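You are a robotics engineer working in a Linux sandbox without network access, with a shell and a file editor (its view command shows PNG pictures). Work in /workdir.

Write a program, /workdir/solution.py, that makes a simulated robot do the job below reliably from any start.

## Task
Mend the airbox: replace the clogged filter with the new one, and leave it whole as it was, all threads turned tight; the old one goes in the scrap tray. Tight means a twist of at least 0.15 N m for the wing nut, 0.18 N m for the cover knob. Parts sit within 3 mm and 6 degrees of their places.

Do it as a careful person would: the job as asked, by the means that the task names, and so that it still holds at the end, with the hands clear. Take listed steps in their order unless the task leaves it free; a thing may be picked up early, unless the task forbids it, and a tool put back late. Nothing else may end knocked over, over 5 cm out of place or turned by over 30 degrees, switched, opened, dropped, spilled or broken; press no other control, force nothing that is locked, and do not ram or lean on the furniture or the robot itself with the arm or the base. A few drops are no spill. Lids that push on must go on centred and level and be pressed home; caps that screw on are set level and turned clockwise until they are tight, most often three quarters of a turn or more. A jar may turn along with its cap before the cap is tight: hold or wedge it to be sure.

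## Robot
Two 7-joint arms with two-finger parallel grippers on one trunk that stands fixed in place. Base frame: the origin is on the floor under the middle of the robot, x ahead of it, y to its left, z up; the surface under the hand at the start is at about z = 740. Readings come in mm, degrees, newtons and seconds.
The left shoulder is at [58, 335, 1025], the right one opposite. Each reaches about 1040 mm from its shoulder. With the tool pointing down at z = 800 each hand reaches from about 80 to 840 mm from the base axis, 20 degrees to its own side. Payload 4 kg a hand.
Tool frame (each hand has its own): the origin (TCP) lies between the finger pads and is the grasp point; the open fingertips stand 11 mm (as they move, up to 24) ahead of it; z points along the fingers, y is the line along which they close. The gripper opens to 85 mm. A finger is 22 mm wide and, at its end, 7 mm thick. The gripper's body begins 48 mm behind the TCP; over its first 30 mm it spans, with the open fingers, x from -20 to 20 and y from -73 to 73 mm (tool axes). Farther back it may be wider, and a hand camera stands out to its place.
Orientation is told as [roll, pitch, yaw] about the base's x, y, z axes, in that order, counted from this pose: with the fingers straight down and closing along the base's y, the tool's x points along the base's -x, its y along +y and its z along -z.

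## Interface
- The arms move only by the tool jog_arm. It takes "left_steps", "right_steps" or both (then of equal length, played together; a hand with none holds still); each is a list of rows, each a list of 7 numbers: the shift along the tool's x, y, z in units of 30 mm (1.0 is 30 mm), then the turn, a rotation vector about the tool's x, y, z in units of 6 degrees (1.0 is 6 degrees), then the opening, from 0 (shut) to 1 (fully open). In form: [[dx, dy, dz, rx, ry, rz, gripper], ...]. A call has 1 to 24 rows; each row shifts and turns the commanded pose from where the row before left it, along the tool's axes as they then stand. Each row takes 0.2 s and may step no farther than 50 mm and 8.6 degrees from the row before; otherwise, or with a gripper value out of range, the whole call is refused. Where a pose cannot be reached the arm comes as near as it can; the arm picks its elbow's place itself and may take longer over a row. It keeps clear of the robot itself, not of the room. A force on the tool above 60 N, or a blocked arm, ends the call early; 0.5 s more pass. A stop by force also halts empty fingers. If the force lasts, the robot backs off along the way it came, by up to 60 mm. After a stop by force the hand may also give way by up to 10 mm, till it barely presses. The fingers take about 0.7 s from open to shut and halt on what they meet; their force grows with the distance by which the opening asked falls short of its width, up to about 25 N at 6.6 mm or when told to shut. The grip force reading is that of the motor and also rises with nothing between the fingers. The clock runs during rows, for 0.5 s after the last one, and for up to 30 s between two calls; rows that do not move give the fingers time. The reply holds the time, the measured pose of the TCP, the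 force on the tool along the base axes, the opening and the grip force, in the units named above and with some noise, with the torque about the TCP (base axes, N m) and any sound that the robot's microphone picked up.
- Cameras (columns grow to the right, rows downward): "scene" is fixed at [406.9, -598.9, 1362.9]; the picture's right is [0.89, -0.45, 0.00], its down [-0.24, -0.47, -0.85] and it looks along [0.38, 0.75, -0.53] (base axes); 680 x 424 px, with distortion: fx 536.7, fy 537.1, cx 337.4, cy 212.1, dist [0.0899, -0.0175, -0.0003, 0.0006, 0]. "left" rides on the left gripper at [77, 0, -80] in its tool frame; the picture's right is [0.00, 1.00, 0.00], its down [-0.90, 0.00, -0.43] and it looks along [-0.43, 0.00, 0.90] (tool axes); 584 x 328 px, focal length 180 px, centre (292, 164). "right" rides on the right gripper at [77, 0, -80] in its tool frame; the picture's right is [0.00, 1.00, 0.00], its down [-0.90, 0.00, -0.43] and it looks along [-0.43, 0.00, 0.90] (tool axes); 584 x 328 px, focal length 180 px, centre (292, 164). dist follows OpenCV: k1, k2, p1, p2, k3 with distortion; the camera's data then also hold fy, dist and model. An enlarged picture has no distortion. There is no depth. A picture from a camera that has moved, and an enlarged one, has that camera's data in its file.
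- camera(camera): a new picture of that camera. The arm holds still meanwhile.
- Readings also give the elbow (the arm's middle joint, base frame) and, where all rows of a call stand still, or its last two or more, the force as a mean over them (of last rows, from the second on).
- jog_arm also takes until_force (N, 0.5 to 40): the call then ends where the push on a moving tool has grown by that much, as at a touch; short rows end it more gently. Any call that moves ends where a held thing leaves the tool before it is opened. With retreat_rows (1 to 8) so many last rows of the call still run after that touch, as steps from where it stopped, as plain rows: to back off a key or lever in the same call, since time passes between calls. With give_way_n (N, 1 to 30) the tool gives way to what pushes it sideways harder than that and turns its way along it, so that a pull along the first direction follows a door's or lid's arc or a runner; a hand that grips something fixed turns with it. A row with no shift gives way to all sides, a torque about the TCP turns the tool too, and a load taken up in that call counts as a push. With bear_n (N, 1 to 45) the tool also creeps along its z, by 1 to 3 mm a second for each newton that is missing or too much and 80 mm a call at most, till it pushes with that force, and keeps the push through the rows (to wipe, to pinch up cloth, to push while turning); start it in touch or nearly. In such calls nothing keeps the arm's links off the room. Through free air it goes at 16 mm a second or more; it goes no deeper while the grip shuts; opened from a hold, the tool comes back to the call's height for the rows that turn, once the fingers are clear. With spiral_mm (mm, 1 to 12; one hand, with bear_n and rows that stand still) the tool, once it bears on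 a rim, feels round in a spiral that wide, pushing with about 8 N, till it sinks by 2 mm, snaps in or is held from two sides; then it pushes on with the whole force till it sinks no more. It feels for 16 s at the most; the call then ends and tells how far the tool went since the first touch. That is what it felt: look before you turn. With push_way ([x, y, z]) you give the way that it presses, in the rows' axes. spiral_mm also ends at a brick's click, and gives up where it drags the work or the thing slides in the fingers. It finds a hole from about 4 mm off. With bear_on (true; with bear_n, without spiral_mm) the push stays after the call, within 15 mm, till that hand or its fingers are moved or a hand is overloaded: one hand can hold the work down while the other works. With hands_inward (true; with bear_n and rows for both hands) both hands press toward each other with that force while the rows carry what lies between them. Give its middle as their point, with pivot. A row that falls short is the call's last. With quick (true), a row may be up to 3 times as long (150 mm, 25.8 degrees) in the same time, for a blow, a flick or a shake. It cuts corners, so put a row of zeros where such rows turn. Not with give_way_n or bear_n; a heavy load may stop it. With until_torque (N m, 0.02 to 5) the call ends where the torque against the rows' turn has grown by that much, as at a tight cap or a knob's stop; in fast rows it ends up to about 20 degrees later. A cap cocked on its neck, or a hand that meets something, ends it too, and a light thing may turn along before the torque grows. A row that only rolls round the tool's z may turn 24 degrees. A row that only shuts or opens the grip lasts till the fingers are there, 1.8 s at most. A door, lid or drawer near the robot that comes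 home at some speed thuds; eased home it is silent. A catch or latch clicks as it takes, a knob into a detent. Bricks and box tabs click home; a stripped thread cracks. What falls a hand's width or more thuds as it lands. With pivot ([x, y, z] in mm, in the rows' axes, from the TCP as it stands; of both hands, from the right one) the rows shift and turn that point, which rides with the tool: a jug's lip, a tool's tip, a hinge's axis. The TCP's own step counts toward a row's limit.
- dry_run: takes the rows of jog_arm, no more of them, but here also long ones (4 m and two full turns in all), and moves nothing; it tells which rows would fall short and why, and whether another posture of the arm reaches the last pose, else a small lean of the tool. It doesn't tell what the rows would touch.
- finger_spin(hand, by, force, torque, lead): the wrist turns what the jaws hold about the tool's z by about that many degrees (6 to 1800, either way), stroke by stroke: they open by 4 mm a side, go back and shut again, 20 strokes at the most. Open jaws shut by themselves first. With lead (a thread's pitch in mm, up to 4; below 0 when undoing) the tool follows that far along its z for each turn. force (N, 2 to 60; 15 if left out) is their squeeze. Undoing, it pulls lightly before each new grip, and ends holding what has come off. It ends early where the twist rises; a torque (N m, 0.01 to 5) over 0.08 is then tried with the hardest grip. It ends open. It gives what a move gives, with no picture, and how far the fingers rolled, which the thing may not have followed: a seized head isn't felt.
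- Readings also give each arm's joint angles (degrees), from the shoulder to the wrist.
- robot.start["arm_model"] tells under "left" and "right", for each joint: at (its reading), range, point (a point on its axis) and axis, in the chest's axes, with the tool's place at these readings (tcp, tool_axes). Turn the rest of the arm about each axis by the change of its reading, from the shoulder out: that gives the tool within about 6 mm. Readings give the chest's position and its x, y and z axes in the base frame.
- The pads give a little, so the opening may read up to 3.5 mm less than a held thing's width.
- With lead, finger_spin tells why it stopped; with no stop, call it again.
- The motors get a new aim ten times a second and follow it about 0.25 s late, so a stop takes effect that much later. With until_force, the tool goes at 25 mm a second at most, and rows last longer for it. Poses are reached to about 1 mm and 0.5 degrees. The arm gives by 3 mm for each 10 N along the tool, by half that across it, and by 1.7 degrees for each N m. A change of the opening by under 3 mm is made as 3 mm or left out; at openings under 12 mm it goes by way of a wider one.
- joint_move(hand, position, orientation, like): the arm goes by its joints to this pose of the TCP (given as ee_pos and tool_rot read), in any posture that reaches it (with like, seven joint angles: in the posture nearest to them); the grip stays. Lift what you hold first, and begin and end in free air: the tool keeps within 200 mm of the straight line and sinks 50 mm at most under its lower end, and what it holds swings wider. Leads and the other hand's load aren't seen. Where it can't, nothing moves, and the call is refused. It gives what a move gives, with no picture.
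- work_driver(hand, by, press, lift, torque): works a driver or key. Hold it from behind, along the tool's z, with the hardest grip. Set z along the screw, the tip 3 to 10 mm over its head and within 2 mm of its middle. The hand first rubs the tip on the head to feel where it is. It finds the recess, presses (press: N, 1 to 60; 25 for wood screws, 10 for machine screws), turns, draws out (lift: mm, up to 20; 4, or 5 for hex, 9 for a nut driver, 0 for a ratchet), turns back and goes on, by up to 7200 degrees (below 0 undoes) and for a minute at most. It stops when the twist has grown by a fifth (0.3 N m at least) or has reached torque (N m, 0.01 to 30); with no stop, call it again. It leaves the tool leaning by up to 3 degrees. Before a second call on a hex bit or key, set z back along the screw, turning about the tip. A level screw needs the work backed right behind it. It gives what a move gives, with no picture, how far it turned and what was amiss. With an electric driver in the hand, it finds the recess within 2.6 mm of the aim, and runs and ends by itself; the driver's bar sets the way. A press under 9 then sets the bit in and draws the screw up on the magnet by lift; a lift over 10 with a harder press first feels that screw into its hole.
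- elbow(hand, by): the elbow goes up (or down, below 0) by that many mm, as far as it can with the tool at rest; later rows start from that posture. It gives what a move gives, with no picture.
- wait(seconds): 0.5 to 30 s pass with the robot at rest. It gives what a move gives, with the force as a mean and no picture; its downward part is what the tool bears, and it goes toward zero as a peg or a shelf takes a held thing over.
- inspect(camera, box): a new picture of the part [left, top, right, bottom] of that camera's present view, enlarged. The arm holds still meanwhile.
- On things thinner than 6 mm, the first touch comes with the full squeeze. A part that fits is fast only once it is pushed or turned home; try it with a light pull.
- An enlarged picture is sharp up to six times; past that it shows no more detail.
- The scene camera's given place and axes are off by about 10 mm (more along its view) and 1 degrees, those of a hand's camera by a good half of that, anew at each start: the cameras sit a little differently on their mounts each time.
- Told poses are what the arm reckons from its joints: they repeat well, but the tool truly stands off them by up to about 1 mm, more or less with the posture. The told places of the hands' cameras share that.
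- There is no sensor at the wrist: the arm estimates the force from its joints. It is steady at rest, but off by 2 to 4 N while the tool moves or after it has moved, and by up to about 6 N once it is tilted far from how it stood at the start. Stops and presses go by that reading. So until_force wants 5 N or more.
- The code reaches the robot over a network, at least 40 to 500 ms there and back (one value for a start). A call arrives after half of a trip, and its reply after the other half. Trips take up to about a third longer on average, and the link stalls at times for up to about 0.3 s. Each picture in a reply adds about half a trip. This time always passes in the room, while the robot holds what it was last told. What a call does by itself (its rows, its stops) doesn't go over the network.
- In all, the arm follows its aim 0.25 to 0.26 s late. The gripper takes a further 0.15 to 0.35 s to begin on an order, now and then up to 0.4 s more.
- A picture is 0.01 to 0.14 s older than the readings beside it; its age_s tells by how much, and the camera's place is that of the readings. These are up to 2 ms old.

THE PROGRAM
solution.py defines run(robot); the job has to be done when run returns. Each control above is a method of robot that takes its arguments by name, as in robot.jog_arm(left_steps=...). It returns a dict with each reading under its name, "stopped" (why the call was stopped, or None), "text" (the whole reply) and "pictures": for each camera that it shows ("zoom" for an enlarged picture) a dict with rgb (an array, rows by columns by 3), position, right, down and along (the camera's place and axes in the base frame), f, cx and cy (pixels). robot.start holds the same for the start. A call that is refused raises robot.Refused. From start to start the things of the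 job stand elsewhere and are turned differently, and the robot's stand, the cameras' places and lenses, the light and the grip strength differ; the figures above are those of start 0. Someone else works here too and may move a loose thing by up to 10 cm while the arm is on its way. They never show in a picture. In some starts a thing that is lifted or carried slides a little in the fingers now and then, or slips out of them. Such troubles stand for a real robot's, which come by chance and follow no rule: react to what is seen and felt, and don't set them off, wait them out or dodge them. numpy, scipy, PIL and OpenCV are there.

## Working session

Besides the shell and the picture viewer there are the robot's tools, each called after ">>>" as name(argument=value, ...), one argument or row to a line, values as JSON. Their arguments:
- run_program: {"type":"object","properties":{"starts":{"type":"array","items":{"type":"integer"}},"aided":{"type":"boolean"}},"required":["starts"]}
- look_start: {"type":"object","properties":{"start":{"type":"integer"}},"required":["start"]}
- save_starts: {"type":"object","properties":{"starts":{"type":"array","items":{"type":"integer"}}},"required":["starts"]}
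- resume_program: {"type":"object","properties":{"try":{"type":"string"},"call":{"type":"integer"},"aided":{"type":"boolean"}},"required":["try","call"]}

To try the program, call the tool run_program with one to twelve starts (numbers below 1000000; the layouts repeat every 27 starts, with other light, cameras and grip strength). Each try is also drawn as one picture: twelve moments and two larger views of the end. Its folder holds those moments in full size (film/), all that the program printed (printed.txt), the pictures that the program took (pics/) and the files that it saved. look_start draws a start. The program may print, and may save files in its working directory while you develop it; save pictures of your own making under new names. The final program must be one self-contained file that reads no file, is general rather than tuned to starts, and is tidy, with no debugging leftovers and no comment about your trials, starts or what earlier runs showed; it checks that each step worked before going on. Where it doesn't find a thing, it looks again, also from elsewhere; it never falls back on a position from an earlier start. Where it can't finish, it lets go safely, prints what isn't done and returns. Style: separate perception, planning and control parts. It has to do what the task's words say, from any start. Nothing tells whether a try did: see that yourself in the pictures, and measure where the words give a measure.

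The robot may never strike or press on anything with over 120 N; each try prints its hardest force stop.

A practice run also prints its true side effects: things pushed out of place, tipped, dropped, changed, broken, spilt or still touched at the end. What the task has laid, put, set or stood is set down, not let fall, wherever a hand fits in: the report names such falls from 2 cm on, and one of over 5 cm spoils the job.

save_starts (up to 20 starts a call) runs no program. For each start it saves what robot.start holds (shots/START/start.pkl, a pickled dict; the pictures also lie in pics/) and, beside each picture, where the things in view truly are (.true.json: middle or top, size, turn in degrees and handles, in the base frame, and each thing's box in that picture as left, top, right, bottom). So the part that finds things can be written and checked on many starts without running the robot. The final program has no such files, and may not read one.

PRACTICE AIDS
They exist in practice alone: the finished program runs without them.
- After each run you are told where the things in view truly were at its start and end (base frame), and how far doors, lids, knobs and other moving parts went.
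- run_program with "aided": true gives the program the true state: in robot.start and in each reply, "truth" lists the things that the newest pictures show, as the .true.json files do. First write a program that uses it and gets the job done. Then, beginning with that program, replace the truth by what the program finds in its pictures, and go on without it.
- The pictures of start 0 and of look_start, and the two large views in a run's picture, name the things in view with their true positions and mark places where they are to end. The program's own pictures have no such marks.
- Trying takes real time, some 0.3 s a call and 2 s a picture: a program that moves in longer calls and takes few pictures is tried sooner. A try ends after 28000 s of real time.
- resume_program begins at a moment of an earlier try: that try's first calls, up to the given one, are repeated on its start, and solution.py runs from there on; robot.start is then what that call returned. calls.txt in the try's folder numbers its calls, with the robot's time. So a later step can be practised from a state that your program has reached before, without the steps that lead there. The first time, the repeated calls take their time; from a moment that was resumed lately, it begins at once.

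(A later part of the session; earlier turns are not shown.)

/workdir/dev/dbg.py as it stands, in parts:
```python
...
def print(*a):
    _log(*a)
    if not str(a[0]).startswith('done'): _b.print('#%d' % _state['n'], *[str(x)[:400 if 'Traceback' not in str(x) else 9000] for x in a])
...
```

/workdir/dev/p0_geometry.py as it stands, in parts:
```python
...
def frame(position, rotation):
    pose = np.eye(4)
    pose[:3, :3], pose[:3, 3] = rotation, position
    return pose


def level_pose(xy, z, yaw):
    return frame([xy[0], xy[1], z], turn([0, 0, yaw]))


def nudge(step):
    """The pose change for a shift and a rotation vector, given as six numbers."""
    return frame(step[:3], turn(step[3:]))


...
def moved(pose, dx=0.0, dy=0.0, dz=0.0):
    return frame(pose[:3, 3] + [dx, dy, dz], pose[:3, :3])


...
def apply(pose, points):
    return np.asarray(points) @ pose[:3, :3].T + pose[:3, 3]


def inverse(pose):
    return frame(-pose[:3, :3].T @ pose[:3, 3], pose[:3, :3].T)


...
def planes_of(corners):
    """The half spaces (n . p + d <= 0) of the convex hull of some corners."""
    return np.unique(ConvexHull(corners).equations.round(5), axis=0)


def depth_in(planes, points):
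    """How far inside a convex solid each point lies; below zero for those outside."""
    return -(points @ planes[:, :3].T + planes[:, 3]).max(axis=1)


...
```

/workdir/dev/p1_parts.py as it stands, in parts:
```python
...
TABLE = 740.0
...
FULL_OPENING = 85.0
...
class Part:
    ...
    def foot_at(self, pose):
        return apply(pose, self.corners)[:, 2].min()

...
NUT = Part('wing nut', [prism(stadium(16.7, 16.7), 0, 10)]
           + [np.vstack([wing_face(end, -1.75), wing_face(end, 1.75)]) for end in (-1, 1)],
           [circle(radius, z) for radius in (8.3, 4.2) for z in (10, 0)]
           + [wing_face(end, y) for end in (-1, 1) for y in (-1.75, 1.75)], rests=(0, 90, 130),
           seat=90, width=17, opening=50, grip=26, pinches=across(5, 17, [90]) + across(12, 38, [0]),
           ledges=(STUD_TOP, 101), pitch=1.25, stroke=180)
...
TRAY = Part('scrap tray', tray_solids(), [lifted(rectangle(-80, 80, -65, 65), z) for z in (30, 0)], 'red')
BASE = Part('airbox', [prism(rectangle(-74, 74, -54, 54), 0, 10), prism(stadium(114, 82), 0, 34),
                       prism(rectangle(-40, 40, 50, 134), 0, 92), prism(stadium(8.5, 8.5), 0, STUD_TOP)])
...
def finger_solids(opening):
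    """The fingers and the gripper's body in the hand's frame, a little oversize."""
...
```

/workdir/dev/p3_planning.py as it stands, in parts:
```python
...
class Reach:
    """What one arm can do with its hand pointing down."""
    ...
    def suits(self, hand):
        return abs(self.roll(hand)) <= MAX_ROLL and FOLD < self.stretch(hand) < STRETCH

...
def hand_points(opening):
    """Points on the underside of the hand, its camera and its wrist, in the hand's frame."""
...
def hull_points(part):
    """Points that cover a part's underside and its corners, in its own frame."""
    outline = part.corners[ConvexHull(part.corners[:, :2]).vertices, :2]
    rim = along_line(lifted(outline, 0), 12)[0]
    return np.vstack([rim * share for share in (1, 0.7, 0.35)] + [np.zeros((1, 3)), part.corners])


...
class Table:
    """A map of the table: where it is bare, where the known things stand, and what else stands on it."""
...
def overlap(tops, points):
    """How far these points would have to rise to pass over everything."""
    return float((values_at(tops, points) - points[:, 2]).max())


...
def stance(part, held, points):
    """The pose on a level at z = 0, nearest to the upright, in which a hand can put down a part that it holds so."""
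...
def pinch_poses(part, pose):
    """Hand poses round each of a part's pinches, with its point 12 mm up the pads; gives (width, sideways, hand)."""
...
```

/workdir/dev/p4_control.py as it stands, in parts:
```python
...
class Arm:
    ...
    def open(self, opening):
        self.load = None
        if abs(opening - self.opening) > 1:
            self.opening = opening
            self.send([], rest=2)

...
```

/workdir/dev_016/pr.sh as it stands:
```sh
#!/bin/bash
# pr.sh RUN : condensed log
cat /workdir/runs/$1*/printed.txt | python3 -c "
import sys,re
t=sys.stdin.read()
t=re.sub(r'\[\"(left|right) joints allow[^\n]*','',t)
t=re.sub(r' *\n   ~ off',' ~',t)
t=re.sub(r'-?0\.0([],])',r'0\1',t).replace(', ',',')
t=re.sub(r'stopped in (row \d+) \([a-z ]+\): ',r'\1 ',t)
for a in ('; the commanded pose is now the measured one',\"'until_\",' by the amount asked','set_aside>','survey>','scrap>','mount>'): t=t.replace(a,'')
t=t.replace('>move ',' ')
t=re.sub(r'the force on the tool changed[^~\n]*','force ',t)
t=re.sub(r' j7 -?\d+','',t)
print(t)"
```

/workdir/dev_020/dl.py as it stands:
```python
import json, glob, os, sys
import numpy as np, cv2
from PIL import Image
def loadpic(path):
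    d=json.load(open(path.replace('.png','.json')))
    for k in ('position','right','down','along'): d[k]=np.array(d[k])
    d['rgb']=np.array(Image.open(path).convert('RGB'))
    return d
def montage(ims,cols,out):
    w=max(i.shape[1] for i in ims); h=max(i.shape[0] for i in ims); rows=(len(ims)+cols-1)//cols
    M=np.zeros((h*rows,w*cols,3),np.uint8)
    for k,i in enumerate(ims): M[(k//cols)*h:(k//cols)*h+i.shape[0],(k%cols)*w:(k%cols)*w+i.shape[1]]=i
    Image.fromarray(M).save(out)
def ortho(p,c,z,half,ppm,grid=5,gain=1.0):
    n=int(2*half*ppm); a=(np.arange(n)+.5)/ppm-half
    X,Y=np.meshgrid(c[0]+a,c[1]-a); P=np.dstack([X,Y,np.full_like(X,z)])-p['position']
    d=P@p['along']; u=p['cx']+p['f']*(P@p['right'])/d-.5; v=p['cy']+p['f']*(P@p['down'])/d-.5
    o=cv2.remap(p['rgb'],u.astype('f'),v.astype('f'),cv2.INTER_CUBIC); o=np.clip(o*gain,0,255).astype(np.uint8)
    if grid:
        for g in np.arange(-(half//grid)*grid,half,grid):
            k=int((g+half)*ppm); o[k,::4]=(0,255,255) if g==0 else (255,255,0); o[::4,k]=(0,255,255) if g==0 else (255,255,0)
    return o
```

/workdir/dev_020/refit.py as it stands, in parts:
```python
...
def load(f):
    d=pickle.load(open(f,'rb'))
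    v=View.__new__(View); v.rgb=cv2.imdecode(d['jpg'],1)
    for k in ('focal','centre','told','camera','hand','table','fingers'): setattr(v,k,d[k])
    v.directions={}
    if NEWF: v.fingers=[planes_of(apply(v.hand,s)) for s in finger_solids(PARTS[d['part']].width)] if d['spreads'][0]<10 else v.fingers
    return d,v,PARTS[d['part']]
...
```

```bash
cd /workdir/dev && cat dbg.py exp_tip.py build.sh pr.sh ed.py; ls /workdir/runs | tail -8
```

```text
# ---------------- development logging (not part of the final program) ----------------
import time as _time, traceback as _tb
from PIL import Image as _Image
_run, _locate, _reconcile = run, locate, reconcile
_state = {'n': 0, 'k': 0, 'truth': {}}
np.set_printoptions(suppress=True, linewidth=200)
import builtins as _b
_file = open('log.txt', 'w')
def _log(*a): _b.print(*a, file=_file, flush=True)
def print(*a):
    _log(*a)
    if not str(a[0]).startswith('done'): _b.print('#%d' % _state['n'], *[str(x)[:400 if 'Traceback' not in str(x) else 9000] for x in a])
def _show(p): return np.r_[p[:3, 3], Rotation.from_matrix(p[:3, :3]).as_euler('xyz', degrees=True)].round(2).tolist()
def _caller():
    return '>'.join(f.name for f in _tb.extract_stack()[:-2] if f.name not in ('run', '_run', '<module>', 'send', 'play', 'retry', 'call', '<genexpr>', 'feed') and 'solution' in f.filename)[-60:]
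class _Proxy:
    def __init__(s, r): s.r = r; s.start = r.start; s.Refused = r.Refused
    def __getattr__(s, name):
        def call(**k):
            rep = getattr(s.r, name)(**k); _state['n'] += 1
            for t in rep.get('truth', []) or []:
                if 'centre' in t: _state['truth'][t['name']] = t
            if name == 'jog_arm':
                side = 'left' if 'left_steps' in k else 'right'; rows = np.array(k[side + '_steps']); g = lambda n: rep[side + '_' + n]
                extra = [l for l in rep['text'].split('\n') if l and not l.startswith(('left_', 'right_', 'chest', 't:', 'truth'))]
                extra = [l for l in extra if l != rep['stopped'] and 'joints allow' not in l]
                _log('#%d t%.0f %s %s n%d d%s r%.0f g%.0f %s -> %s %s F%s Mz%.2f w%.1f j7 %.0f %s %s' % (_state['n'], rep['t'], side[0], _caller(), len(rows), (rows[:, :3].sum(0) * [-30, 30, -30]).round(1).tolist(), -6 * rows[:, 5].sum(), rows[-1, 6] * 85,
                    {a: b for a, b in k.items() if 'steps' not in a} or '', g('ee_pos'), g('tool_rot'), g('force'), g('moment')[2], g('gripper_width'), g('joint angles')[6], ('STOP ' + rep['stopped']) if rep['stopped'] else '', extra or ''))
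            return rep
        return call
def locate(view, part, guess, radius, spreads, others=(), within=90.0):
    s = _locate(view, part, guess, radius, spreads, others, within); allf = _state['allf'][:3]; b = s or (allf[0] if allf else None)
    name = {'cover': 'airbox cover'}.get(part.name, part.name); t = _state['truth'].get(name)
    _log('   LOC #%d %s %s %s shares %s col %s pose %s%s%s' % (_state['n'], _caller(), part.name, 'ok' if s else 'NONE', [round(a.share, 2) for a in allf], b and round(colour_share(view, part, b.pose, others), 2), b and _show(b.pose),
          ' inhand %s' % _show(inverse(view.hand) @ b.pose) if b and spreads[0] < 10 else '', ' TRUE %s %s %s %s' % (t['centre'][:2], t['foot_top_z'][0], t['yaw'], t['tilt']) if t else ''))
    _state['k'] += 1
    with open('loc%04d%s.pkl' % (_state['n'], 'k' * (part is KNOB)), 'wb') as f:
        import pickle; pickle.dump(dict(n=_state['n'], part=part.name, guess=guess, radius=radius, spreads=spreads, others=list(others), within=within, told=view.told, camera=view.camera, hand=view.hand, table=view.table, fingers=view.fingers, focal=view.focal, centre=view.centre, pose=b and b.pose, ok=bool(s), truth=t, jpg=cv2.imencode('.png', view.rgb)[1]), f)
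    return s
_fits_near, _send = fits_near, Arm.send
def fits_near(*a): _state['allf'] = _fits_near(*a); return _state['allf']
def send(self, *a, **k):
    try: return _send(self, *a, **k)
    finally:
        d = self.pose[:3, 3] - self.aim[:3, 3]; r = steps_of(inverse(self.aim) @ self.pose)[3:]
        _log('   ~ off', d.round(1).tolist(), r.round(1).tolist(), ('h %.1f' % self.load_height) if self.load else '')
Arm.send = send
def reconcile(sightings, *a):
    e, p, m = _reconcile(sightings, *a); _log('   CAL', _show(e), {k.name: (_show(v), apply(v, k.middle).round(1).tolist(), round(tilt_of(v))) for k, v in p.items()}, round(m, 2), 'TRUE', [_true(k) for k in p]); return e, p, m
def _true(part):
    t = _state['truth'].get({'cover': 'airbox cover'}.get(part.name, part.name)); return t and (t['centre'], t['yaw'], t['tilt'])
_survey = Table.survey
def _map(self, views):
    _survey(self, views); im = np.dstack([self.bare * 120, np.minimum(self.known_heights() * 2, 255), self.strange * .9]).astype(np.uint8); cv2.imwrite('map.png', im[::-1, ::-1])
Table.survey = _map
def run(robot):
    t = _time.time()
    try: _run(_Proxy(robot))
    except Exception: print(_tb.format_exc())
    print('real seconds', round(_time.time() - t))


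# ---- experiment: tip each part over once, then let the program's own recovery deal with it
_tipped = set(); _set_down, _lower_onto, _stand_up, _recover = Job.set_down, Job.lower_onto_stud, Job.stand_up, Job.recover
def _tip(job, arm):
    part = arm.load; _tipped.add(part)
    rng = np.random.default_rng(int(abs(job.stud[0] * 1e4)) % 100000 + len(_tipped))
    kind = rng.choice(['tip', 'tip', 'edge'])
    if kind == 'tip':
        lean = rng.uniform(66, 75) if part is not COVER else rng.uniform(48, 56)
        axis = np.array([rng.choice([-1, 1]), 0, 0]) if part not in (PLATE, KNOB) else np.array([0, 1, 0])
        st = part.laid(turn(axis * lean), np.zeros(2), 0); pts = hand_points(arm.span + 14)
        st = moved(st, dz=max(3, 6 - apply(st @ inverse(arm.held), pts)[:, 2].min()))
        goals = [g for g in itertools.islice(standing_places(job.table, arm.reach, part, st, arm.held, pts), 80)]
        goal = next(g for g in (goals[i] for i in rng.permutation(len(goals))) if arm.can_reach(g))
        job.travel(arm, moved(goal, dz=30)); arm.move(goal, 8)
    else:
        a = yaw_of(job.poses[BASE]) - 90 + rng.uniform(-100, 100); d = apply(inverse(job.poses[BASE]), [*(job.stud + heading(a)), 0])[:2]
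        spot = job.stud + heading(a) * (min(74 / max(abs(d[0]), .01), 54 / max(abs(d[1]), .01)) + rng.uniform(0, .6) * part.radius + (25 if part.radius > 30 else 6))
        hand = level_pose(spot, TABLE + 60 + part.grip, arm.reach.yaw_for(spot, rng.uniform(-90, 90)))
        hand = at_height(hand, max(hand[2, 3], lowest_z(job.table.tops(), hand, np.vstack([hand_points(arm.span + 14), apply(arm.held, hull_points(part))]))))
        job.travel(arm, hand)
    arm.opening = min(arm.span + 14, 85); arm.span, span = 0, arm.span; arm.send([], rest=4); arm.span = span; arm.opening = 0.0
    raise Mishap(part, 'was let fall for the experiment (%s)' % kind)
def set_down(job, arm, goal):
    if arm.load not in _tipped and arm.load in _WHICH: _tip(job, arm)
    return _set_down(job, arm, goal)
def lower_onto_stud(job, arm, part):
    if part not in _tipped and part in _WHICH: _tip(job, arm)
    _lower_onto(job, arm, part)
def stand_up(job, arm, part, pose):
    t = _true(part); print('  stand up', arm.side, 'tilt', round(tilt_of(pose)), 'err', t and (apply(pose, part.middle) - t[0]).round(1).tolist(), 'true tilt', t and t[2])
    _stand_up(job, arm, part, pose)
Job.set_down, Job.lower_onto_stud, Job.stand_up = set_down, lower_onto_stud, stand_up
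_WHICH = (KNOB, COVER, NUT, PLATE, OLD_FILTER, NEW_FILTER)
#!/bin/bash
# build.sh [extra files]: the program, with development logging and extras appended if any are named
cd /workdir/dev
cat p0_geometry.py p1_parts.py p2_perception.py p3_planning.py p4_control.py p5_job.py "$@" > ../solution.py
python3 -m pyflakes ../solution.py 2>/dev/null; python3 -c "import ast;ast.parse(open('/workdir/solution.py').read())"; wc -l ../solution.py
#!/bin/bash
# pr.sh RUN : condensed log
cat $(ls /workdir/runs/$1/log.txt /workdir/runs/$1/printed.txt 2>/dev/null | head -1) | python3 -c "
import sys,re
t=sys.stdin.read()
t=re.sub(r'\[\"(left|right) joints allow[^\n]*','',t)
t=re.sub(r' *\n   ~ off',' ~',t)
t=re.sub(r'-?0\.0([],])',r'0\1',t).replace(', ',',')
t=re.sub(r'stopped in (row \d+) \([a-z ]+\): ',r'\1 ',t)
for a in ('; the commanded pose is now the measured one',\"'until_\",' by the amount asked','><genexpr>','set_aside>','survey>','scrap>','mount>'): t=t.replace(a,'')
t=t.replace('>move ',' ')
t=re.sub(r'the force on the tool changed[^~\n]*','force ',t)
t=re.sub(r' j7 -?\d+','',t)
print(t)"
"""Small editing helpers."""
class F:
    def __init__(s,name): s.n='/workdir/dev/'+name; s.t=open(s.n).read()
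    def rep(s,a,b,count=1):
        assert s.t.count(a)>=1,('missing',a); assert count!=1 or s.t.count(a)==1,('many',a); s.t=s.t.replace(a,b); return s
    def sub(s,a,b,new):
        i=s.t.index(a); j=s.t.index(b,i+1) if b else len(s.t); s.t=s.t[:i]+new+s.t[j:]; return s
    def save(s): open(s.n,'w').write(s.t)
020_start2
020_start27
020_start32
020_start33
020_start38
021_start3
022_start3
022_start6
```

```bash
cd /workdir/dev && cat ../runs/022_start3/printed.txt | cut -c1-200 | head -40; ./pr.sh 022_start3 | grep -v '~ off' | grep -n 'joint 7\|joint [0-9]' | cut -c1-330 | head -8; echo; cat ../runs/022_start6/printed.txt | cut -c1-200 | head -40; ./pr.sh 022_start6 | tail -30 | cut -c1-300
```

```text
#83 the cover knob was let fall for the experiment (tip); looking for it again
#111 the cover was missed by the fingers; looking for it again
#127 the cover was missed by the fingers; looking for it again
#145 the cover was missed by the fingers; looking for it again
#161 the cover was missed by the fingers; looking for it again
#177 the cover was missed by the fingers; looking for it again
#193 the cover was missed by the fingers; looking for it again
#209 the cover was missed by the fingers; looking for it again
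#225 stopping: the cover was missed by the fingers
#228 not done: take off the cover; take off the wing nut; take off the sealing plate; put the clogged filter in the tray; fit the new filter; fit the sealing plate; fit the wing nut; fit the cover; fi
#228 real seconds 297
91:#97 t207 l recover>search>confirm>hand_over>travel n24 d[0.5,0,-0.7] r-176 g85  -> [543.5,120.4,819.4] [0,0,108.2] F[-0.1,1.6,-0.7] Mz-0.07 w84.8  ['left hand out of reach,approached as far as the arm can: row 22 (row 22: joint 7 at its end (1 is at the shoulder); short by 0.0 mm and 3.0 degrees)']
92:#98 t207 l recover>search>confirm>hand_over>travel n6 d[-0.1,0.2,-0.2] r-44 g85  -> [543.7,120.4,819.7] [-0.2,0,108.3] F[-0.2,1.6,-0.3] Mz-0.07 w84.8  ['left hand out of reach,approached as far as the arm can: row 1 (row 1: joint 7 at its end (1 is at the shoulder); short by 0.0 mm and 7.0 degrees)'] ~ [0,0,0] [0,0,0] 
100:#104 t214 l take_off>grasp>travel n9 d[0.4,0.3,0] r-60 g56  -> [648.7,0.1,912.6] [0.1,-0.1,134.9] F[1.1,1.5,-0.1] Mz-0.06 w56.0  ['left hand out of reach,approached as far as the arm can: row 3 (row 3: joint 7 at its end (1 is at the shoulder); short by 1.0 mm and 5.0 degrees)'] ~ [0,0,0] [0,0,0] 
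101:#105 t215 l take_off>grasp n6 d[-0.5,-1.2,-17.1] r-45 g56  -> [648.7,0.1,912.8] [0.1,-0.1,134.4] F[0.5,1.1,-0.6] Mz-0.07 w56.0  ['left hand out of reach,approached as far as the arm can: row 1 (row 1: joint 7 at its end (1 is at the shoulder); short by 3.0 mm and 7.0 degrees)'] ~ [0,0,0] [0,0,0] 
102:#106 t216 l take_off>grasp>close_in n8 d[-0.5,-1.2,-35.3] r-44 g56 {force': 12} -> [648.7,1.7,912.0] [0.1,-0.1,134.4] F[-1.0,0.2,-0.8] Mz-0.05 w56.0  ['left hand out of reach,approached as far as the arm can: row 1 (row 1: joint 7 at its end (1 is at the shoulder); short by 4.0 mm and 5.0 degrees)'] ~ [0,0,0] [0,0,0] 
110:#113 t227 l back_off>withdraw n5 d[0,0,40] r0 g50  -> [650.9,2.1,917.7] [-0.4,0.5,134.1] F[-0.1,1.2,-0.4] Mz-0.17 w50.4  ['left hand out of reach,approached as far as the arm can: row 5 (row 5: joint 7 at its end (1 is at the shoulder); short by 6.0 mm and 0.0 degrees)'] ~ [0,0,0] [0,0,0] 
111:#114 t227 l back_off>withdraw n1 d[-0.2,-0.1,17.3] r0 g50  -> [650.4,3.3,925.6] [-0.5,0.6,134.7] F[-0.2,1.9,-1.3] Mz-0.13 w50.4  ['left hand out of reach,approached as far as the arm can: row 1 (row 1: joint 7 at its end (1 is at the shoulder); short by 9.0 mm and 0.0 degrees)'] ~ [0,0,0] [0,0,0] 
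117:#120 t233 l take_off>grasp>travel n6 d[0.7,-0.6,0] r-43 g56  -> [650.2,1.6,912.8] [-0.1,0.2,134.7] F[-1.2,0.3,0.6] Mz-0.06 w56.3  ['left hand out of reach,approached as far as the arm can: row 1 (row 1: joint 7 at its end (1 is at the shoulder); short by 1.0 mm and 7.0 degrees)'] ~ [0,0,0] [0,0,0] 

#83 the cover knob was let fall for the experiment (tip); looking for it again
#103   stand up left tilt 90 err [-0.3, -0.0, -0.9] true tilt 90
#142 the cover was let fall for the experiment (tip); looking for it again
#200   stand up left tilt 90 err [0.2, -0.1, -0.5] true tilt 90
#301 the wing nut was let fall for the experiment (tip); looking for it again
#317   stand up left tilt 90 err [-0.0, -0.2, 1.7] true tilt 90
#317 stopping: the wing nut lies where no hand can get at it
#319 not done: take off the wing nut; take off the sealing plate; put the clogged filter in the tray; fit the new filter; fit the sealing plate; fit the wing nut; fit the cover; fit the cover knob
#319 real seconds 569
#292 t558 l take_off>unscrew>regrip n11 d[0.1,0.1,-3.9] r-180 g50  -> [566.0,424.1,864.4] [-0.1,0.1,100.7] F[-0.4,-0.6,0.5] Mz0.15 w50.0 ~ [0,0.1,0.3] [-0.1,0.1,0.4] 
#293 t560 l take_off>unscrew>regrip>shut_on n2 d[0,0,0] r-0 g0  -> [566.0,424.4,864.4] [-0.1,0.1,100.7] F[-0.6,-0.4,0.3] Mz0.20 w15.5 ~ [0,0.4,0.2] [-0.1,0.1,0.4] 
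#294 t563 l take_off>unscrew n9 d[0,0,0] r180 g0  -> [566.0,423.5,864.8] [0.2,0.4,-79.6] F[-2.0,-0.3,-0.2] Mz0.06 w15.5 ~ [0,-0.5,0.6] [0.2,0.4,0.5] h 98.8
#295 t564 l take_off>unscrew>lifts_off n3 d[0,0,4.6] r-0 g0  -> [566.0,423.7,868.4] [0.1,0.3,-79.8] F[-1.6,-1.6,0.1] Mz0.07 w15.5 ~ [0,-0.3,-0.4] [0.1,0.3,0.3] h 102.4
#296 t566 l take_off>shift n10 d[0,0,45.6] r-0 g0 {force': 15} -> [566.3,424.0,915.1] [0.1,0.3,-79.8] F[-0.6,0.1,-0.9] Mz-0.01 w15.5 ~ [0.3,0,0.7] [0.1,0.3,0.3] h 149.1
   LOC #297 take_off>check_hold wing nut ok shares [0.68,0.67,0.67] col 1.0 pose [566.4,424.45,888.98,-0.06,-0.16,76.39] inhand [-0.65,0.17,-26.11,-0.05,0.26,156.18] TRUE [566.0,424.0] 888.0 77.0 0
#299 t572 l put_down>set_down>_tip>travel>follow n23 d[-62.6,-169.4,-98.3] r-76 g0  -> [419.2,498.0,833.9] [-69.4,22.5,-171.6] F[-5.2,0.2,2.1] Mz-0.73 w15.5 ~ [0,-1.3,0.5] [-0.4,-0.3,0.1] h 85.5
#300 t573 l put_down>set_down>_tip n4 d[11.5,25.9,-9.9] r0 g0  -> [418.6,498.1,803.9] [-69.2,22.5,-171.5] F[-5.3,0.8,3.2] Mz-0.67 w15.5 ~ [-0.6,-1.2,0.5] [-0.3,-0.4,0.2] h 55.4
#301 t575 l put_down>set_down>_tip n4 d[0,0,0] r-0 g31  -> [418.6,498.2,803.8] [-69.2,22.5,-171.5] F[-5.3,0.8,3.2] Mz-0.67 w30.8 ~ [-0.6,-1.1,0.4] [-0.3,-0.4,0.2] h 55.3
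the wing nut was let fall for the experiment (tip); looking for it again
#302 t577 l back_off>open n2 d[0,0,0] r-0 g29  -> [418.6,498.2,803.8] [-69.2,22.5,-171.5] F[-5.3,0.8,3.2] Mz-0.67 w28.0 ~ [-0.6,-1.1,0.4] [-0.3,-0.4,0.2] 
#303 t578 l back_off>withdraw n5 d[0,0,40] r-0 g29  -> [419.2,460,817.0] [-69.2,22.5,-171.5] F[-4.4,0.5,4.3] Mz-0.64 w28.0 ~ [0.2,-1.5,0.4] [-0.3,-0.4,0.2] 
#304 t580 l back_off>withdraw n4 d[-45.3,-102.3,39.0] r-0 g29  -> [417.9,460.4,935.6] [-69.1,22.5,-171.5] F[-6.7,0.1,3.4] Mz-0.99 w28.0 ~ [-1.1,-1.1,0.6] [-0.2,-0.4,0.2] 
#305 t582 l recover>search>open n2 d[0,0,0] r-0 g85  -> [418.0,460.4,935.4] [-69.2,22.5,-171.5] F[-6.7,0.1,3.5] Mz-1.00 w85.2 ~ [-1.0,-1.1,0.4] [-0.3,-0.4,0.2] 
#306 t584 l recover>search>hand_over>travel n10 d[-18.9,-40,-24.2] r3 g85  -> [419.1,512.7,945.7] [-0.1,0,-153.5] F[-0.5,-0.7,0.3] Mz-0.02 w85.2 ~ [-0.1,-1.7,1.2] [-0.1,0,0.1] 
#311 t606 l recover>search>confirm>hand_over>travel n4 d[-35.0,10.5,-126.8] r-1 g85  -> [453.5,518.5,817.8] [0,0.1,-154.5] F[-0.3,0.7,-0.7] Mz-0.02 w85.2 ~ [-1.8,-1.7,0.1] [0,0.1,0.6] 
   LOC #312 recover>search>confirm wing nut ok shares [0.84,0.84,0.84] col 1.0 pose [449.86,514.12,749.01,89.93,19.21,129.98] TRUE [456.0,520] 734.0 130.0 90
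#313 t610 l recover>search>confirm>hand_over>travel n15 d[-0.5,1.1,-0.3] r110 g85  -> [455.4,519.1,818.3] [0.1,0.3,-44.8] F[1.2,-1.0,-0.4] Mz0.11 w85.2 ~ [-1.3,-1.3,0.9] [0.1,0.3,0.3] 
   LOC #314 recover>search>confirm wing nut ok shares [0.8,0.8,0.73] col 1.0 pose [448.58,514.61,748.68,88.93,20.91,129.74] TRUE [456.0,520] 734.0 130.0 90
#315 t616 l recover>search>confirm>hand_over>travel n24 d[0.2,-0.7,0] r-176 g85  -> [455.9,519.2,818.8] [-0.1,-0.1,139.3] F[-0.8,0.4,-1.5] Mz0.12 w85.2  
#316 t617 l recover>search>confirm>hand_over>travel n6 d[0.2,0.2,0] r-44 g85  -> [455.3,519.0,818.1] [-0.1,-0.2,95.5] F[-0.6,0.7,-0.6] Mz-0.06 w85.2 ~ [-0.1,-1.9,0.7] [-0.1,-0.2,0.5] 
   LOC #317 recover>search>confirm wing nut ok shares [0.87,0.87,0.87] col 1.0 pose [449.06,513.64,748.89,89.9,18.9,130.08] TRUE [456.0,520] 734.0 130.0 90
   CAL [-0.06,0.86,0.21,-0.01,-0.01,0] {'wing nut': ([449.12,514.0,749.68,89.77,19.89,130.11],[456.0,519.8,749.7],90)} 0.56 TRUE [([456.0,520,748.0],130,90)]
  stand up left tilt 90 err [0,-0.2,1.7] true tilt 90
stopping: the wing nut lies where no hand can get at it
#318 t619 l give_up>withdraw n4 d[0,0,40] r-0 g85  -> [455.7,519.2,858.5] [-0.2,-0.2,95.4] F[-0.8,-1.8,0.2] Mz0.09 w85.2 ~ [0.3,-1.7,1.1] [-0.2,-0.2,0.4] 
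#319 t620 l give_up>withdraw n3 d[0,0,77.7] r-0 g85  -> [456.1,519.3,935.9] [-0.2,-0.2,95.5] F[-0.8,0.5,-0.5] Mz-0.08 w85.2 ~ [0.7,-1.6,0.9] [-0.2,-0.2,0.5] 
not done: take off the wing nut; take off the sealing plate; put the clogged filter in the tray; fit the new filter; fit the sealing plate; fit the wing nut; fit the cover; fit the cover knob
real seconds 569
```

```bash
cd /workdir && python3 - <<'E'
import pickle,json
d=pickle.load(open('shots/3/start.pkl','rb'))
print(d.keys())
print(json.dumps(d['arm_model'],default=lambda a:a.tolist())[:3000])
E
```

```text
dict_keys(['stopped', 'text', 't', 'left_ee_pos', 'left_tool_rot', 'left_force', 'left_moment', 'left_gripper_width', 'left_finger_force', 'left_joint angles', 'left_elbow', 'right_ee_pos', 'right_tool_rot', 'right_force', 'right_moment', 'right_gripper_width', 'right_finger_force', 'right_joint angles', 'right_elbow', 'chest position', 'chest axes', 'pictures', 'arm_model'])
{"left": {"at": [1.91, 16.69, -33.06, 77.24, 9.02, 88.61, 145.91], "range": [[-175.0, 175.0], [-126.0, 126.0], [-175.0, 175.0], [2.0, 145.0], [-175.0, 175.0], [-117.0, 117.0], [-175.0, 175.0]], "point": [[60.0, 330.0, -128.4], [60.2, 335.4, 0.0], [120.8, 339.7, 201.5], [177.7, 332.5, 404.0], [346.8, 210.6, 400.2], [434.4, 151.1, 397.7], [434.5, 150.9, 230.2]], "axis": [[0.0, 0.0, -1.0], [0.0333, 0.9994, 0.0], [0.2871, -0.0096, 0.9579], [0.5501, 0.8202, -0.1567], [0.8282, -0.5599, -0.0233], [0.5601, 0.8284, 0.0001], [0.0009, -0.0005, -1.0]], "slides": [false, false, false, false, false, false, false], "tcp": [434.6, 150.8, 88.2], "tool_axes": [[-1.0, -0.0005, -0.0009], [-0.0005, 1.0, -0.0005], [0.0009, -0.0005, -1.0]]}, "right": {"at": [-12.16, 18.79, -49.64, 86.06, 14.31, 81.65, 142.09], "range": [[-175.0, 175.0], [-126.0, 126.0], [-175.0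, 175.0], [2.0, 145.0], [-175.0, 175.0], [-117.0, 117.0], [-175.0, 175.0]], "point": [[60.0, -330.0, -128.4], [58.9, -335.3, 0.0], [123.8, -355.8, 199.2], [186.4, -365.0, 399.9], [345.2, -233.0, 371.7], [427.7, -168.2, 356.5], [427.8, -167.8, 189.1]], "axis": [[0.0, 0.0, 1.0], [0.2107, 0.9776, 0.0], [-0.3148, 0.0679, -0.9467], [-0.5688, 0.785, 0.2454], [-0.7797, -0.6096, 0.143], [-0.6159, 0.7879, 0.0008], [-0.0012, -0.0019, 1.0]], "slides": [false, false, false, false, false, false, false], "tcp": [428.0, -167.5, 47.0], "tool_axes": [[-1.0, -0.0018, -0.0013], [-0.0018, 1.0, 0.0019], [0.0012, 0.0019, -1.0]]}}
```

```bash
cd /workdir/dev && sed -n 78,100p ../runs/022_start3/calls.txt | cut -c1-200; ./pr.sh 022_start3 | grep -v '^   LOC' | sed -n '/^#81 /,/^#100 /p' | cut -c1-260; grep -o 'j7 -\?[0-9]*' ../runs/022_start3/log.txt | sed -n 50,75p | tr '\n' ' '
cat > /workdir/solution.py <<'E'
import numpy as np
def run(robot):
    def show(r): print(r['t'], r['left_ee_pos'], r['left_tool_rot'], r['left_joint angles'], r['stopped'], [l for l in r['text'].split('\n') if not l.startswith(('left','right','chest','t:','truth'))])
    r = robot.wait(seconds=0.5); show(r)
    r = robot.jog_arm(left_steps=[[0,0,-1,0,0,0,1]]*7); show(r)
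    try:
        r = robot.joint_move(hand='left', position=r['left_ee_pos'], orientation=[0,0,156], like=[24,25,0,80,0,80,0]); show(r)
    except robot.Refused as e: print('refused', e)
E
```

```text
78 169.5 s jog_arm
79 169.6 s inspect
80 169.9 s dry_run
81 175.7 s jog_arm
82 177.0 s jog_arm
83 178.8 s jog_arm
84 179.8 s jog_arm
85 181.6 s jog_arm
86 183.0 s jog_arm
87 184.6 s jog_arm
88 188.3 s jog_arm
89 188.4 s inspect
90 188.6 s inspect
91 188.8 s inspect
92 188.9 s inspect
93 196.8 s jog_arm
94 196.9 s inspect
95 200.7 s jog_arm
96 200.8 s inspect
97 206.6 s jog_arm
98 207.4 s jog_arm
99 207.5 s inspect
100 209.1 s jog_arm
#81 t176 l put_down>set_down>_tip>travel>follow n21 d[-41.3,-198.6,-109.5] r-75 g0  -> [494.7,106.8,815.8] [-0.8,71.1,-165.4] F[-1.0,0.2,0.2] Mz-0.23 w32.8 ~ [-0.1,0.3,0.2] [-0.4,0.1,-0.1] h 66.9
#82 t177 l put_down>set_down>_tip n4 d[28.4,0,-9.8] r0 g0  -> [494.2,107.0,785.9] [-0.6,71.0,-165.2] F[0.7,-0.5,-0.6] Mz0.10 w32.8 ~ [-0.6,0.5,0.3] [-0.4,0,-0.1] h 36.9
#83 t179 l put_down>set_down>_tip n4 d[0,0,0] r-0 g47  -> [494.1,106.7,786.0] [-0.5,70.9,-165.5] F[0.7,-0.9,0.3] Mz0.07 w46.7 ~ [-0.7,0.2,0.4] [0,-0.1,-0.2] h 37.0
the cover knob was let fall for the experiment (tip); looking for it again
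#84 t180 l back_off>open n2 d[0,0,0] r-0 g45  -> [494.1,106.6,786.1] [-0.5,70.9,-165.4] F[0.6,-0.9,0.2] Mz0.06 w46.7 ~ [-0.7,0.1,0.5] [-0.1,-0.1,-0.1] 
#85 t182 l back_off>withdraw n4 d[0,0,40] r0 g45  -> [458.1,97.3,798.5] [-0.5,70.9,-165.4] F[-1.7,0.3,-0.3] Mz-0.37 w46.7 ~ [-0.2,0.6,-0.1] [-0.1,-0.1,-0.1] 
#86 t183 l back_off>withdraw n4 d[-129.0,0,44.5] r0 g45  -> [457.2,97.3,935.2] [-0.5,70.7,-165.5] F[-0.6,-0.5,1.2] Mz-0.20 w46.7 ~ [-1.1,0.6,0.2] [0,-0.3,-0.2] 
#87 t185 l recover>search>open n2 d[0,0,0] r-0 g85  -> [457.9,96.7,935.0] [-0.5,70.8,-165.4] F[-0.2,-1.4,0.7] Mz0.01 w84.8 ~ [-0.4,0,0] [-0.1,-0.2,-0.1] 
#88 t188 l recover>search>hand_over>travel n11 d[-40.2,-16.1,-24.4] r-41 g85  -> [509.8,111.1,944.9] [0.2,0.2,153.5] F[0.3,0.7,-0.2] Mz-0.14 w84.8 ~ [0.4,0.3,0.8] [0.2,0.2,0] 
#93 t197 l recover>search>confirm>hand_over>travel n4 d[-25.5,-23.5,-123.9] r3 g85  -> [542.7,120.7,820.1] [0.3,-0.1,156.1] F[-0.7,1.7,-0.6] Mz-0.11 w84.8 ~ [0.2,-0.3,-0.1] [0.3,-0.1,0] 
#95 t201 l recover>search>confirm>hand_over>travel n15 d[-0.4,0.9,0.6] r110 g85  -> [543.8,120.4,819.9] [0.2,0,-93.9] F[0.2,0.7,-1.1] Mz-0.19 w84.8 ~ [0.4,0,-0.9] [0.2,0,0] 
#97 t207 l recover>search>confirm>hand_over>travel n24 d[0.5,0,-0.7] r-176 g85  -> [543.5,120.4,819.4] [0,0,108.2] F[-0.1,1.6,-0.7] Mz-0.07 w84.8  ['left hand out of reach,approached as far as the arm can: row 22 (row 22: joint 7 at its end (1 is at the should
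#98 t207 l recover>search>confirm>hand_over>travel n6 d[-0.1,0.2,-0.2] r-44 g85  -> [543.7,120.4,819.7] [-0.2,0,108.3] F[-0.2,1.6,-0.3] Mz-0.07 w84.8  ['left hand out of reach,approached as far as the arm can: row 1 (row 1: joint 7 at its end (1 is at the shou
   CAL [0.08,0.09,0.21,-0.01,0.01,0] {'cover knob': ([542.67,119.83,740.06,-0.13,0.07,10.76],[542.7,119.9,750.1],0)} 0.65 TRUE [([543.0,120,750],-169.0,0)]
done: take off the cover knob
#100 t209 l take_off>open n2 d[0,0,0] r-0 g56  -> [543.7,120.4,819.8] [-0.2,0,108.3] F[-0.2,1.6,-0.2] Mz-0.08 w56.0 ~ [0,0,0.1] [0,0,0] 
j7 -106 j7 -106 j7 -106 j7 108 j7 108 j7 -106 j7 -106 j7 -106 j7 107 j7 107 j7 -107 j7 -107 j7 -107 j7 -19 j7 -22 j7 -23 j7 -23 j7 -14 j7 11 j7 11 j7 162 j7 150 j7 52 j7 175 j7 175 j7 175 
```

>>> resume_program(
  try="022_start3",
  call=98,
  aided=true,
)

```text
start 3: the program ran to its end; ended at 221 s after 3 calls; force stops 0; side effects: none; picture: runs/023_start3/film.png
truly, at the start (base frame, mm): new filter middle [779.0, -283.0, 765.0], turned -173.0 degrees; airbox cover middle [650.0, 0.0, 819.0], turned -90.0 degrees; cover knob middle [650.0, 0.0, 878.0], turned -90.0 degrees; scrap tray top [676.0, 203.0, 744.0], turned -108.0 degrees; scrap tray middle [676.0, 203.0, 755.0], turned -108.0 degrees
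truly, at the end (base frame, mm): new filter middle [779.0, -283.0, 765.0], turned -173.0 degrees; airbox cover middle [650.0, 0.0, 819.0], turned -90.0 degrees; cover knob middle [543.0, 120.0, 750.0], turned -169.0 degrees; scrap tray top [676.0, 203.0, 744.0], turned -108.0 degrees; scrap tray middle [676.0, 203.0, 755.0], turned -108.0 degrees
208.5 [543.6, 120.3, 819.7] [-0.2, 0.0, 108.3] [-9.1, 90.2, -107.5, 86.0, -88.3, -107.5, 175.1] None []
209.9 [541.1, 120.0, 920.1] [-0.2, -0.1, 108.3] [-5.8, 83.4, -116.9, 79.9, -91.9, -117.6, 175.7] None []
221.1 [541.7, 120.0, 920.3] [-0.1, 0.0, 155.8] [15.8, 36.2, -13.0, 80.5, 8.6, 64.3, -6.0] None []
```

```bash
cd /workdir/dev && cat lib.py | head -30; cat t9.py; sed -n 315,322p ../runs/022_start6/calls.txt; ./pr.sh 022_start6 | grep 'set_down>.*lower\|CAL' | cut -c1-230 | head -20
```

```text
import os,sys,time,pickle
D=os.path.dirname(os.path.abspath(__file__))
for f in ('p0_geometry','p1_parts','p2_perception','p3_planning'):
    if os.path.exists(f'{D}/{f}.py'): exec(compile(open(f'{D}/{f}.py').read(),f+'.py','exec'))
from dl import *
def hand_of(d,side): return frame(d[side+'_ee_pos'],Rotation.from_euler('xyz',d[side+'_tool_rot'],degrees=True).as_matrix())
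def truth(s):
    T={}
    for c in ('scene','left','right'):
        for t in json.load(open(f'{D}/../shots/{s}/pics/000_{c}.true.json'))['things']:
            if 'centre' in t: T[t['name']]=t
    return T
def draw(view,sights,gain=1):
    im=np.clip(view.rgb*float(gain),0,255).astype(np.uint8)
    for s in sights:
        if s is None: continue
        _,pl,_,_=edges_in_view(view,s.part,s.pose,())
        for a in pl: cv2.circle(im,(int(a[0]*16),int(a[1]*16)),12,(255,0,255),-1,cv2.LINE_AA,4)
        for a in view.project(apply(s.pose,s.points)): cv2.circle(im,(int(a[0]*16),int(a[1]*16)),14,(0,255,0),-1,cv2.LINE_AA,4)
    return im
def show(p): return np.r_[p[:3,3],Rotation.from_matrix(p[:3,:3]).as_euler('xyz',degrees=True)].round(2)
np.set_printoptions(suppress=True,linewidth=160)
"""pinch planning for each resting attitude"""
from lib import *
T=Table(); T.bare[:]=True; T.from_edge[:]=200; T.poses[BASE]=level_pose([620,0],TABLE,0)
R=Reach(np.array([58,335,1025.]))
for part,tilts in ((NEW_FILTER,(22,90)),(COVER,(25,90,145,180)),(KNOB,(0,90,125,180)),(NUT,(0,90,130)),(PLATE,(15,90,180))):
    for tilt in tilts:
        o=[]; t0=time.time()
        for yaw in (0,90,180,270):
            pose=part.laid(turn([0,0,yaw])@turn([tilt,0,0]),np.array([500,200.]),TABLE)
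            P=pinches(T,R,part,pose)
            if not P: o.append('none'); continue
            w,h,s=P[0]; held=inverse(h)@pose
            g=next(standing_places(T,R,part,s,held,hand_points(w+12)),None)
            tipz=apply(h,hand_points(w))[:,2].min()-TABLE
            o.append('w%d lean%d clr%.0f ->tilt%d put%d r%d'%(w,tilt_of(h),tipz,tilt_of(s),tilt_of(g),R.roll(g)))
        print(part.name[-6:],tilt,o,'%.1fs'%((time.time()-t0)/4),flush=True)
315 615.5 s jog_arm
316 617.3 s jog_arm
317 617.4 s inspect
318 619.0 s jog_arm
319 620.2 s jog_arm
   CAL [6.58,1.09,-5.36,0.51,-0.42,-0.27] {'cover': ([566.19,423.74,770,0,0,-45.35],[566.2,423.7,819.0],0),'cover knob': ([566.08,423.54,868.0,0,0,-45.22],[566.1,423.5,878.0],0)} 0.38 TRUE [([566.0,424.0,819.0],-45.0,0),([566.0,42
   CAL [0.16,0.19,0.33,-0.01,0.01,0] {'cover knob': ([451.65,333.25,757.14,90.02,-29.42,-150.5],[446.7,342.0,757.1],90)} 0.54 TRUE [([447.0,342.0,758.0],120,90)]
#117 t230 l recover>stand_up>stand_up>set_down>set_down>lower>shift n6 d[22.5,0,-13.0] r-0 g0 {force': 7} -> [471.5,328.3,777.2] [-0.1,60,-135.3] F[-3.5,0.8,0.9] Mz-0.47 w32.5 ~ [-0.8,0.5,-1.2] [0.2,0,-0.1] h 10.8
#118 t233 l recover>stand_up>stand_up>set_down>set_down>lower>shift n21 d[20.8,0,-12.0] r-0 g0 {force': 7} -> [471.2,327.5,768.6] [-0.1,59.9,-135.2] F[-4.1,1.1,1.6] Mz-0.54 w32.5 STOP row 12 force ~ [-1.1,-0.3,0] [0.1,-0.1,-0.1] h
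#119 t235 l recover>stand_up>stand_up>set_down>set_down>lower>shift n12 d[12.3,0,-7.1] r-0 g0 {force': 7} -> [471.1,327.7,768.6] [-0.1,60,-135.3] F[-4.0,0.9,1.4] Mz-0.53 w32.5 STOP row 4 force ~ [-1.2,-0.1,0] [0.2,0,-0.1] h 2.2
   CAL [-0.22,0.14,0.2,0.01,-0.01,0] {'cover': ([264.02,514.6,778.49,89.94,0.07,26.87],[286.2,470.9,778.5],90)} 0.2 TRUE [([286.0,471.0,779.0],27.0,90)]
#213 t401 l recover>stand_up>stand_up>set_down>set_down>lower>shift n6 d[18.3,0,-18.3] r0 g0 {force': 7} -> [628.2,218.6,846.5] [-0.1,44.7,165.3] F[0,2.3,-2.2] Mz-0.33 w66.0 ~ [2.6,1.9,-2.2] [-0.3,-0.2,0.2] h 9.9
#214 t403 l recover>stand_up>stand_up>set_down>set_down>lower>shift n21 d[17.0,0,-17.0] r0 g0 {force': 7} -> [628.4,218.9,844.6] [0,44.8,165.3] F[0.2,1.9,-0.6] Mz-0.22 w66.0 STOP row 7 force ~ [2.8,2.2,0] [-0.2,-0.1,0.2] h 8.0
#215 t404 l recover>stand_up>stand_up>set_down>set_down>lower>shift n17 d[14.1,0,-14.1] r0 g0 {force': 7} -> [628.4,218.8,844.5] [0.1,45.1,165.3] F[0.1,2.1,0.3] Mz-0.29 w66.0 STOP row 6 force ~ [2.8,2.1,0] [-0.1,0.2,0.2] h 7.9
   CAL [-0.06,0.86,0.21,-0.01,-0.01,0] {'wing nut': ([449.12,514.0,749.68,89.77,19.89,130.11],[456.0,519.8,749.7],90)} 0.56 TRUE [([456.0,520,748.0],130,90)]
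```

View /workdir/runs/022_start6/film.png

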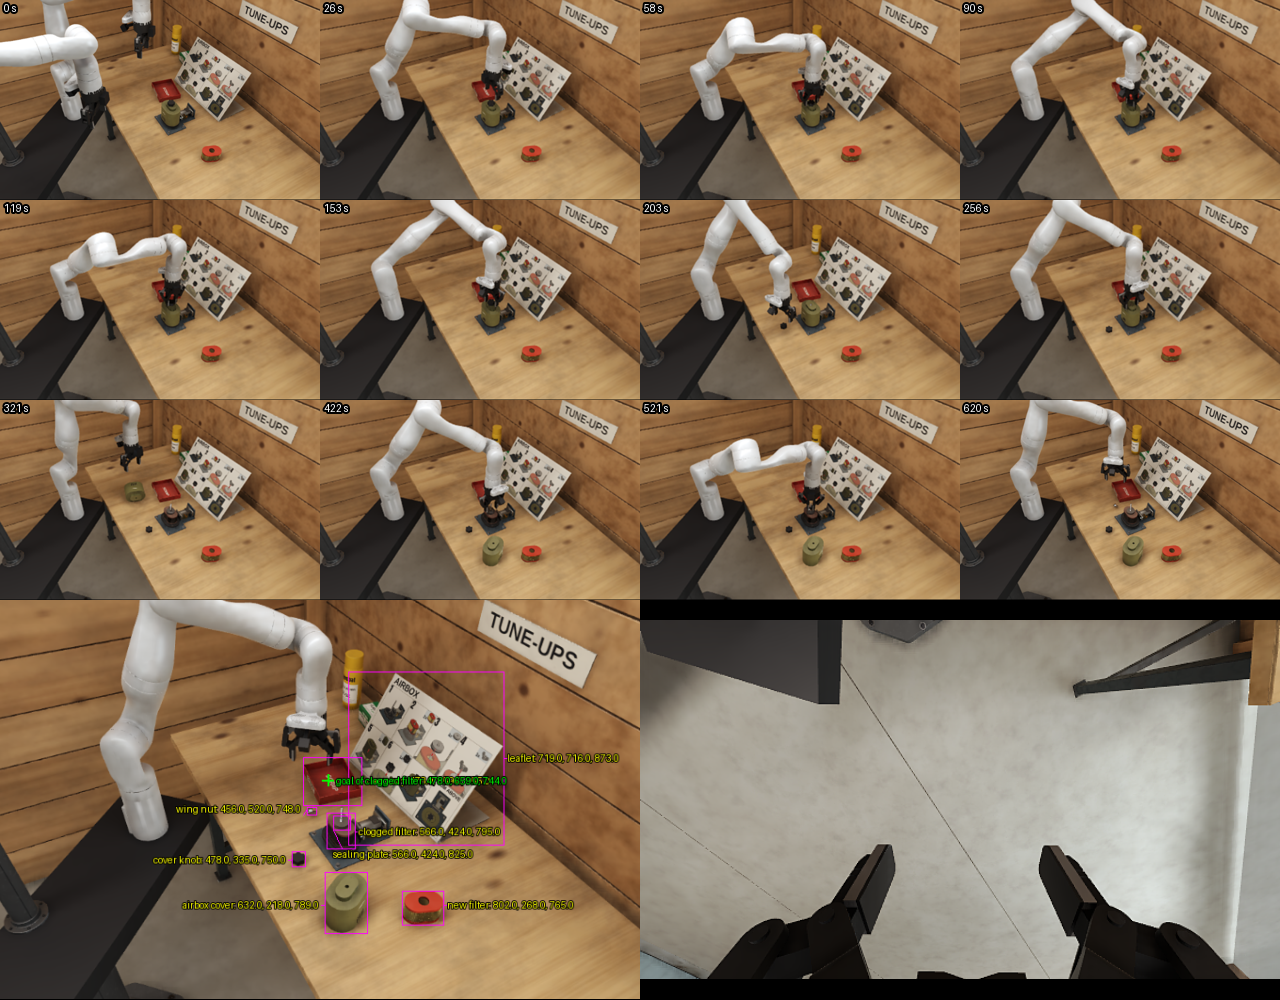

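```bash
cd /workdir/dev && cat > /tmp/t.py <<'E'
import sys; sys.path.insert(0,'/workdir/dev')
from lib import *
import collections
T=Table(); T.bare[:]=True; T.from_edge[:]=200; T.poses[BASE]=level_pose([566,424],TABLE,-45); T.poses[TRAY]=level_pose([478,659],TABLE,0)
R=Reach(np.array([58,335,1025.]))
pose=frame([449.12,514.0,749.68],Rotation.from_euler('xyz',[89.77,19.89,130.11],degrees=True).as_matrix())
print('foot',NUT.foot_at(pose))
def why(part,pose):
    tops = np.maximum(T.tops(without=part, margin=5), TABLE)
    body = np.vstack([hull_points(part), *(points for points, _ in part.samples)])
    c=collections.Counter()
    for width, x, hand in pinch_poses(part, pose):
        opening = min(width + 12, FULL_OPENING)
        points = np.vstack([hand_points(width), hand_points(opening)])
        shallow = np.clip((overlap(tops, apply(hand, points)) + 1.5) / hand[2, 2], 0, 9)
        hand = hand @ nudge([0, 0, shallow, 0, 0, 0]); held = inverse(hand) @ pose
        if not R.suits(hand): c[width,'suit']+=1
        elif apply(hand, points)[:, 2].min() < TABLE: c[width,'table']+=1
        elif any(depth_in(planes_of(solid), apply(held, body)).max() > 0 for solid in finger_solids(opening)): c[width,'finger']+=1
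        elif stance(part, held, points) is None: c[width,'stance']+=1
        else: c[width,'ok']+=1
    print(c)
why(NUT,pose); why(NUT,moved(pose,dz=-1.7))
E
python3 /tmp/t.py; python3 drops.py 2>/dev/null | grep -i nut | head -30
```

```text
foot 741.3387204270923
Counter({(38.0, 'suit'): 51, (38.0, 'table'): 27})
Counter({(38.0, 'suit'): 51, (38.0, 'table'): 27})
```

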